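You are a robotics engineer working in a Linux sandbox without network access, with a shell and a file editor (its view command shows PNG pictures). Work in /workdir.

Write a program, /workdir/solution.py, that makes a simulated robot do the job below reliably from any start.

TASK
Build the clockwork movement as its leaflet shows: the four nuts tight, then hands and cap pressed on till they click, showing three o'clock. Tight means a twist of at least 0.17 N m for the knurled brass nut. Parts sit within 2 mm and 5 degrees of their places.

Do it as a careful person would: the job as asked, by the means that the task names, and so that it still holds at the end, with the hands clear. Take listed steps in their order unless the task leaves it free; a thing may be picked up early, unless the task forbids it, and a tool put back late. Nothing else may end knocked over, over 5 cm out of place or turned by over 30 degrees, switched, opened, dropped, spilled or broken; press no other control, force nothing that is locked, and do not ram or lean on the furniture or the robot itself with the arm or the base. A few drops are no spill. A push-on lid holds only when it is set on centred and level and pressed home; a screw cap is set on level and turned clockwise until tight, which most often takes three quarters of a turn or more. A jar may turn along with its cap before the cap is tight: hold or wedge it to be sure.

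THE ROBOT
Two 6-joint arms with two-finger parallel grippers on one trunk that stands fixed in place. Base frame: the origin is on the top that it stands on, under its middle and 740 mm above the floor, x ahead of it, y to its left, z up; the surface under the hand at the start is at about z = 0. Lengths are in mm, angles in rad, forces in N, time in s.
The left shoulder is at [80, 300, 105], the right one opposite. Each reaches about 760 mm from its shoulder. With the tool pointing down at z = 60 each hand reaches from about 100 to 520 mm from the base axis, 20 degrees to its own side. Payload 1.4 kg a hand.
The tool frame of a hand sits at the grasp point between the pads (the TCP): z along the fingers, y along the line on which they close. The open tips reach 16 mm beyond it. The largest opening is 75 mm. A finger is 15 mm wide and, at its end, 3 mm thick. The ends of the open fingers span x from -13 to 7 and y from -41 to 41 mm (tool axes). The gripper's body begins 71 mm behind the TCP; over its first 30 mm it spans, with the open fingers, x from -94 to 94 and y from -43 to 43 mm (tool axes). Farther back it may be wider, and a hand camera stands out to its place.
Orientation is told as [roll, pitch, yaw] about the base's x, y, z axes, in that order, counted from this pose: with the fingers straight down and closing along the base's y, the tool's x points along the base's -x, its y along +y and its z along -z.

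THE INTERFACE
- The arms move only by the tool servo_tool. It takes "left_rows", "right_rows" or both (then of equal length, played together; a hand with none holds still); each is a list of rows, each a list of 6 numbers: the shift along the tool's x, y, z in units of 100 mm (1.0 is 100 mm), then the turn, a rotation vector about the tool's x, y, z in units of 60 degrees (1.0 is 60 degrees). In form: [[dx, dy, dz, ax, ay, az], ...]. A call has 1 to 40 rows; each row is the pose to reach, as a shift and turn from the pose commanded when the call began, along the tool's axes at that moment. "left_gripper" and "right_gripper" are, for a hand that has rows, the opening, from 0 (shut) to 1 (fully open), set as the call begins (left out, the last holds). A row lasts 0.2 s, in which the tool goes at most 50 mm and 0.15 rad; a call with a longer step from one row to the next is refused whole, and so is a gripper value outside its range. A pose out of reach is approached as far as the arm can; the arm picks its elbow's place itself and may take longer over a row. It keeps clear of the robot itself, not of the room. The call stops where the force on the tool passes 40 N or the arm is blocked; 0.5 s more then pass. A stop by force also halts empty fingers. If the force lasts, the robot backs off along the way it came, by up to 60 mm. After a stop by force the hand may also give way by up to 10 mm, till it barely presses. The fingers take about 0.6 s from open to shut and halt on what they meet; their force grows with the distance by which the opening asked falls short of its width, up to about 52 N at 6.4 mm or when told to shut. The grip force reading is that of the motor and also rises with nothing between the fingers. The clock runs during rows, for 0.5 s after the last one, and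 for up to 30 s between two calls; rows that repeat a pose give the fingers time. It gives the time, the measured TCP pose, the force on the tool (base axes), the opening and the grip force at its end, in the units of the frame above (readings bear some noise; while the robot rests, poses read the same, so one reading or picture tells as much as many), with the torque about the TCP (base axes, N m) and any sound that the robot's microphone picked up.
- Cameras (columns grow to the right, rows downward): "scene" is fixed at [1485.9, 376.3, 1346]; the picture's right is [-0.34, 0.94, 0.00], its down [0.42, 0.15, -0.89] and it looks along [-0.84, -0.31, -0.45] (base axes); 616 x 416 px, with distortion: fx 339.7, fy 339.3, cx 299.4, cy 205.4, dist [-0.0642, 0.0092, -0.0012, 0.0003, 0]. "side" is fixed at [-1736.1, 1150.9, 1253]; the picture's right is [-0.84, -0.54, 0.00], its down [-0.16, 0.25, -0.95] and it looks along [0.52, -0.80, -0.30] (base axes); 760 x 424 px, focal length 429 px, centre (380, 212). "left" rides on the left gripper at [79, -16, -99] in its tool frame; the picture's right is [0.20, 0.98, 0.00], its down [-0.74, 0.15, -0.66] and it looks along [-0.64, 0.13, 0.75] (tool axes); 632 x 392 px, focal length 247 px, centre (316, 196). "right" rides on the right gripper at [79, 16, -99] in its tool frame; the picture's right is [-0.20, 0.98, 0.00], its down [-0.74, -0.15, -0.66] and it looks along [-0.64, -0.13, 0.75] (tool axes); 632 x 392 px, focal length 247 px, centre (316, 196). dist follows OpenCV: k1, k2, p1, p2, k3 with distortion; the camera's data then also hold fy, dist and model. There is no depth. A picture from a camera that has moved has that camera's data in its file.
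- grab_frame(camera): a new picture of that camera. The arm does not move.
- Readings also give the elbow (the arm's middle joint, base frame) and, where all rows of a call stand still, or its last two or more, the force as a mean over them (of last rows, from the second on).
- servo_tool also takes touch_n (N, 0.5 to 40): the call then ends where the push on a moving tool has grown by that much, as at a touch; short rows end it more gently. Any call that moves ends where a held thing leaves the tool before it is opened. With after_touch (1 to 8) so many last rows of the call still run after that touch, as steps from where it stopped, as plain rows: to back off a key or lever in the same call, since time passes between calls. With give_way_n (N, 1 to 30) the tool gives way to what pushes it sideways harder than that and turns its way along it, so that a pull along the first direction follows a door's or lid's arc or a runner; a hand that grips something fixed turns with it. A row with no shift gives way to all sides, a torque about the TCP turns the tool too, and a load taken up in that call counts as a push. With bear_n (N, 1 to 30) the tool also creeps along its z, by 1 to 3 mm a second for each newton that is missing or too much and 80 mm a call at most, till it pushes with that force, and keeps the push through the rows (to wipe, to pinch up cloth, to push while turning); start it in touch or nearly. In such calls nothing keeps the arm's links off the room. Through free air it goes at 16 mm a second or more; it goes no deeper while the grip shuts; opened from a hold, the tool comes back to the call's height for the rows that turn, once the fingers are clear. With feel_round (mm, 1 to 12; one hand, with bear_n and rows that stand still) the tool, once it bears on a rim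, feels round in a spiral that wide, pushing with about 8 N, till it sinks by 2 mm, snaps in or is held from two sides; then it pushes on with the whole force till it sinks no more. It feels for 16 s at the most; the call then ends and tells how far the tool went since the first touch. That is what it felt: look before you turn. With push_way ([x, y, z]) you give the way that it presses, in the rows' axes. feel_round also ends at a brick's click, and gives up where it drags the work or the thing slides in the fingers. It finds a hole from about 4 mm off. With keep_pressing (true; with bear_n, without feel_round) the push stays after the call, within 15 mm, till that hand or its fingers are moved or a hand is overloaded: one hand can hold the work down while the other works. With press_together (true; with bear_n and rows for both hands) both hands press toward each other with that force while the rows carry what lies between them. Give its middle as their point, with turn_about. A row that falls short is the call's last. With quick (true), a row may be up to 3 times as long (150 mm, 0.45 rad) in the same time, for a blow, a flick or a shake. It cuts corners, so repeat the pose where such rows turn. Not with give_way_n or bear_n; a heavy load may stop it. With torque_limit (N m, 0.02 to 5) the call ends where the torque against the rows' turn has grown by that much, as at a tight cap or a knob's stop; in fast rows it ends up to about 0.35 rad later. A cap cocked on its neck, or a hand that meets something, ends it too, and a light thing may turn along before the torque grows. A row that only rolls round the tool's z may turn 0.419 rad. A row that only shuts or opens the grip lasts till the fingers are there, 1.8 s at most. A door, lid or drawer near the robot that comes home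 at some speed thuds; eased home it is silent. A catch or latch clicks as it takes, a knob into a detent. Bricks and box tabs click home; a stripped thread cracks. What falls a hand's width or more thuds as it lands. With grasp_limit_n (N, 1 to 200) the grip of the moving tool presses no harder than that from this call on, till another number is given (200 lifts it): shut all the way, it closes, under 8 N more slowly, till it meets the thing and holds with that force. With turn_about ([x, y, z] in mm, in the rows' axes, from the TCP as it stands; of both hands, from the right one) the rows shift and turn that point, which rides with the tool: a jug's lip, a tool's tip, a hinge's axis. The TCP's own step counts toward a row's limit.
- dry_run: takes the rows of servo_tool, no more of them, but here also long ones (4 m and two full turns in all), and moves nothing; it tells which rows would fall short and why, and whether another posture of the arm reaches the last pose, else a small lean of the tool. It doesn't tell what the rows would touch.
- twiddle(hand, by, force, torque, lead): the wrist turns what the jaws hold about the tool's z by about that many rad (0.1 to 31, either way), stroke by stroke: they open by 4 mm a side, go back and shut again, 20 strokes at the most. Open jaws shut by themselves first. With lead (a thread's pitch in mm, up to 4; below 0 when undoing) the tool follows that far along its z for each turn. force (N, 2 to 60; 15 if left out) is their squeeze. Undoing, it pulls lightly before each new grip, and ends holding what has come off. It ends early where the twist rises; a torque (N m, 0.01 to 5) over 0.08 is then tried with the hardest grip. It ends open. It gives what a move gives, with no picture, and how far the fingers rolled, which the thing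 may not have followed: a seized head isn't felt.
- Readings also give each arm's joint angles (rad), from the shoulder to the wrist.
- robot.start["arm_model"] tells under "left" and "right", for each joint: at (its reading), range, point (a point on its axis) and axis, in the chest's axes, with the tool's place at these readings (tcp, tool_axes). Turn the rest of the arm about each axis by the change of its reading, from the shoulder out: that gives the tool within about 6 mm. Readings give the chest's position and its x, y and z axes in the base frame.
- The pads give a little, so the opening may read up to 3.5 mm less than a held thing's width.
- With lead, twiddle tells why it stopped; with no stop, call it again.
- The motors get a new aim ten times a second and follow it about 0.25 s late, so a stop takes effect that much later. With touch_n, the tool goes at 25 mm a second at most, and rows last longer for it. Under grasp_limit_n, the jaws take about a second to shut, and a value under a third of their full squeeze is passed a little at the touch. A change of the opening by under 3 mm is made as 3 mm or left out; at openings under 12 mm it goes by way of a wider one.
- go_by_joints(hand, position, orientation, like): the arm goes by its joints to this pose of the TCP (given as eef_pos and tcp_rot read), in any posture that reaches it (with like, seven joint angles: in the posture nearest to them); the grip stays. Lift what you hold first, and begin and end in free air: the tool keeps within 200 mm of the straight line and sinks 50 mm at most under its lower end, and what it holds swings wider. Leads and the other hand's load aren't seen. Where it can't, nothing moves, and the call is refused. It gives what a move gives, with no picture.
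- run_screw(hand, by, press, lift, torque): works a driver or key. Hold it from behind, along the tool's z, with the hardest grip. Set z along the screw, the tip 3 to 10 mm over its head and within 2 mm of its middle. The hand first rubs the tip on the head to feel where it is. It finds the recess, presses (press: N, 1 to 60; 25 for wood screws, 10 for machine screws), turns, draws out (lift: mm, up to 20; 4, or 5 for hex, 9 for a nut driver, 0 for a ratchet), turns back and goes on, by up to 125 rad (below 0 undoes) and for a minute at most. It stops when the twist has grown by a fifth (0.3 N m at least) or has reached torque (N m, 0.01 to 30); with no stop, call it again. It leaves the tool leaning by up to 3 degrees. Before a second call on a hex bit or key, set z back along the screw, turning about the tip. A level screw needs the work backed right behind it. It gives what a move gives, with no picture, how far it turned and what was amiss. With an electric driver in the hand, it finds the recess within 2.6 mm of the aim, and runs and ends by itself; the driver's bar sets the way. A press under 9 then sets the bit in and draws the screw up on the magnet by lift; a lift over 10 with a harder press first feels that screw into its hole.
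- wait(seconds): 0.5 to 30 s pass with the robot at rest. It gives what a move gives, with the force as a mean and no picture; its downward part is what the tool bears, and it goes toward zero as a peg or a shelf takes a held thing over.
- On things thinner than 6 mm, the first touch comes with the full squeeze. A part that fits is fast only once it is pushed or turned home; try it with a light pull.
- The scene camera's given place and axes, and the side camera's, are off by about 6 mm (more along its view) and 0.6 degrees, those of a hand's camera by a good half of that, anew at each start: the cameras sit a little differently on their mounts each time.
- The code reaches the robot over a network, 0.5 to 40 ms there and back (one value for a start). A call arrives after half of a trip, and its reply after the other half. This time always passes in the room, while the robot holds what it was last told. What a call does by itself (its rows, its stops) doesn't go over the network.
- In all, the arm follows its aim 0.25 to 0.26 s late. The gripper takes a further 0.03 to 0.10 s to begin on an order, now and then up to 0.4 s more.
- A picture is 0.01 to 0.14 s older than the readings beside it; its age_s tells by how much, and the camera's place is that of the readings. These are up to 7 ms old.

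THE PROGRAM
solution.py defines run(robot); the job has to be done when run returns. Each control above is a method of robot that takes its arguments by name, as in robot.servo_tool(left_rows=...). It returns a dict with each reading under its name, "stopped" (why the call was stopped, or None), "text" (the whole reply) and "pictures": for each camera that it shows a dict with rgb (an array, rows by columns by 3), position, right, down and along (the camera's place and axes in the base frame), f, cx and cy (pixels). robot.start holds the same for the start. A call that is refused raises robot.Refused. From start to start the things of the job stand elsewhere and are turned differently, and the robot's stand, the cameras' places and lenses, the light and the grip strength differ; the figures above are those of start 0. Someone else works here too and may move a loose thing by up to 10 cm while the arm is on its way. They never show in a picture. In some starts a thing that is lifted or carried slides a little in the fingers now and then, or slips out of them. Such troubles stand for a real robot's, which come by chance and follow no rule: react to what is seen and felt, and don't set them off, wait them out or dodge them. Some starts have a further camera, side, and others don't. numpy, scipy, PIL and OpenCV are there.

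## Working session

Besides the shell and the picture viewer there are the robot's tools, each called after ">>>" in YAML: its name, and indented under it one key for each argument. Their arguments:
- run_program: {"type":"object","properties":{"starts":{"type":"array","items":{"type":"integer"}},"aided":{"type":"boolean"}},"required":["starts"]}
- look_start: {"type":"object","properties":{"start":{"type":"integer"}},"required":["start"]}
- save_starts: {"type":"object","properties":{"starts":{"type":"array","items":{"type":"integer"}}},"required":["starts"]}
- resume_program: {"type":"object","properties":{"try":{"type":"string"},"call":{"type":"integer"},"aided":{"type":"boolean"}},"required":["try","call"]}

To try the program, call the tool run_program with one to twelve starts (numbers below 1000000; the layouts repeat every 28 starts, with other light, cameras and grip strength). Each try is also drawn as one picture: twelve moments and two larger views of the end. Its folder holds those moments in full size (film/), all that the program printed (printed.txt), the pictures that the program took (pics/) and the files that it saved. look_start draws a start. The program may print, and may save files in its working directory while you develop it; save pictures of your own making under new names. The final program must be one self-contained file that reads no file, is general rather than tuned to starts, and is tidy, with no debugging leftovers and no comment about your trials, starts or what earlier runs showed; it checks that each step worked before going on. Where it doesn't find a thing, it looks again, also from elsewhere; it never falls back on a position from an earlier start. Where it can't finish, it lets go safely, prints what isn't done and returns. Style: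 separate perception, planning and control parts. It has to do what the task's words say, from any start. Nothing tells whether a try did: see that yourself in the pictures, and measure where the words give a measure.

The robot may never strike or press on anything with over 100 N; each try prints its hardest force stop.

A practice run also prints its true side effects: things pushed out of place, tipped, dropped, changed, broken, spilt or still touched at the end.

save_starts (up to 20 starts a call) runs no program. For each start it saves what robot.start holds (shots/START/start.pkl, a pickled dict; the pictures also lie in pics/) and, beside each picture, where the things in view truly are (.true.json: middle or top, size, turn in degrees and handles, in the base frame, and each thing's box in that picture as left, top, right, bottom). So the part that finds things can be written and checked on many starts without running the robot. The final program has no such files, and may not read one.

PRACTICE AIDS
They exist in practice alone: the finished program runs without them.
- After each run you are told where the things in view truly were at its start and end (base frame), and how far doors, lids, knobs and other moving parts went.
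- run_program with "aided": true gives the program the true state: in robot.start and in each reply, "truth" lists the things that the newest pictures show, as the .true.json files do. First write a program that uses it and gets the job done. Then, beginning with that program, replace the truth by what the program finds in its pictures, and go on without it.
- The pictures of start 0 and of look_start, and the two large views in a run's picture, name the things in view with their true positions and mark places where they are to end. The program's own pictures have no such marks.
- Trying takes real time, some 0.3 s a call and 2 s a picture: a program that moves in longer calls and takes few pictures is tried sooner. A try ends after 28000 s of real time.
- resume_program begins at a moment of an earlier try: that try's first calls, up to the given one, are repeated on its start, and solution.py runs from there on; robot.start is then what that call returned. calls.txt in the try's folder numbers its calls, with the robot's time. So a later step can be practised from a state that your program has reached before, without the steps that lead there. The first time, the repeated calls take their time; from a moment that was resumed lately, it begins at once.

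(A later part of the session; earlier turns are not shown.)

View /workdir/dev/check_045.png

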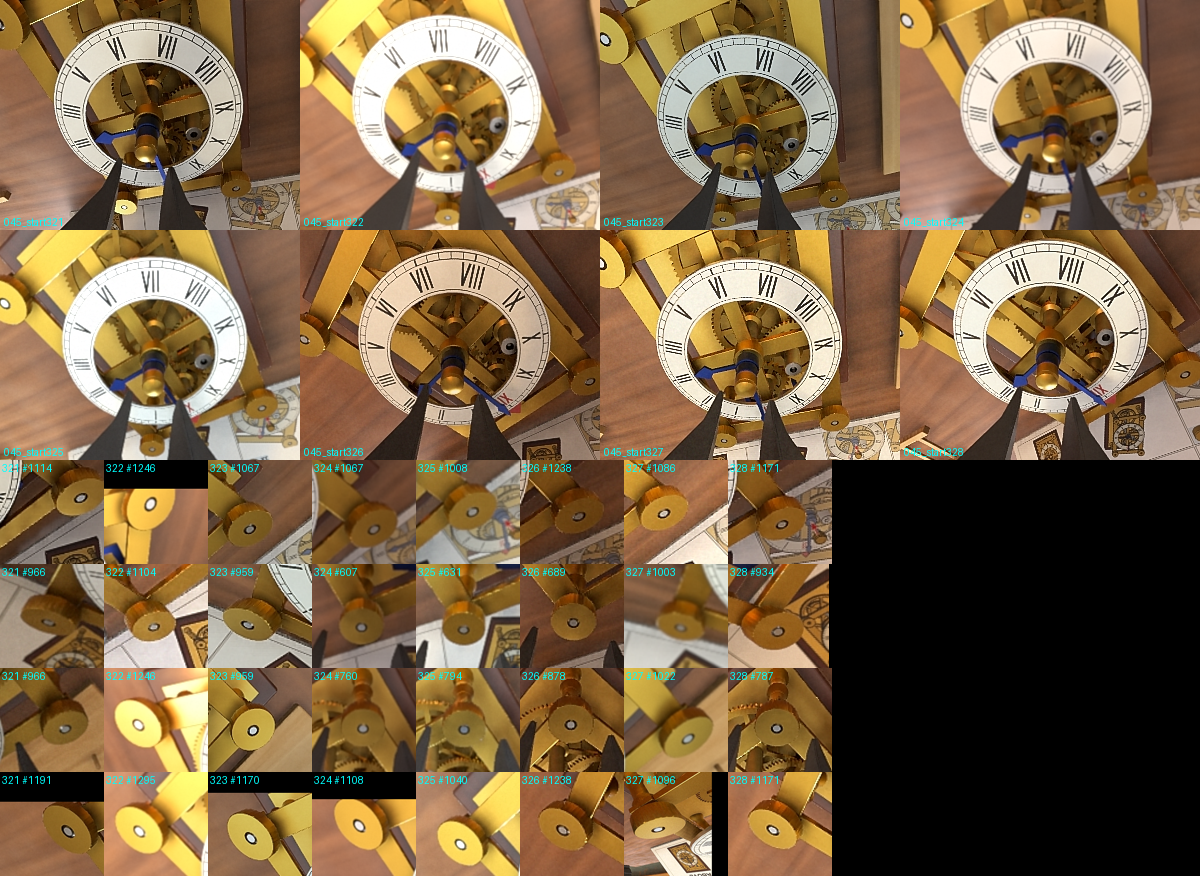

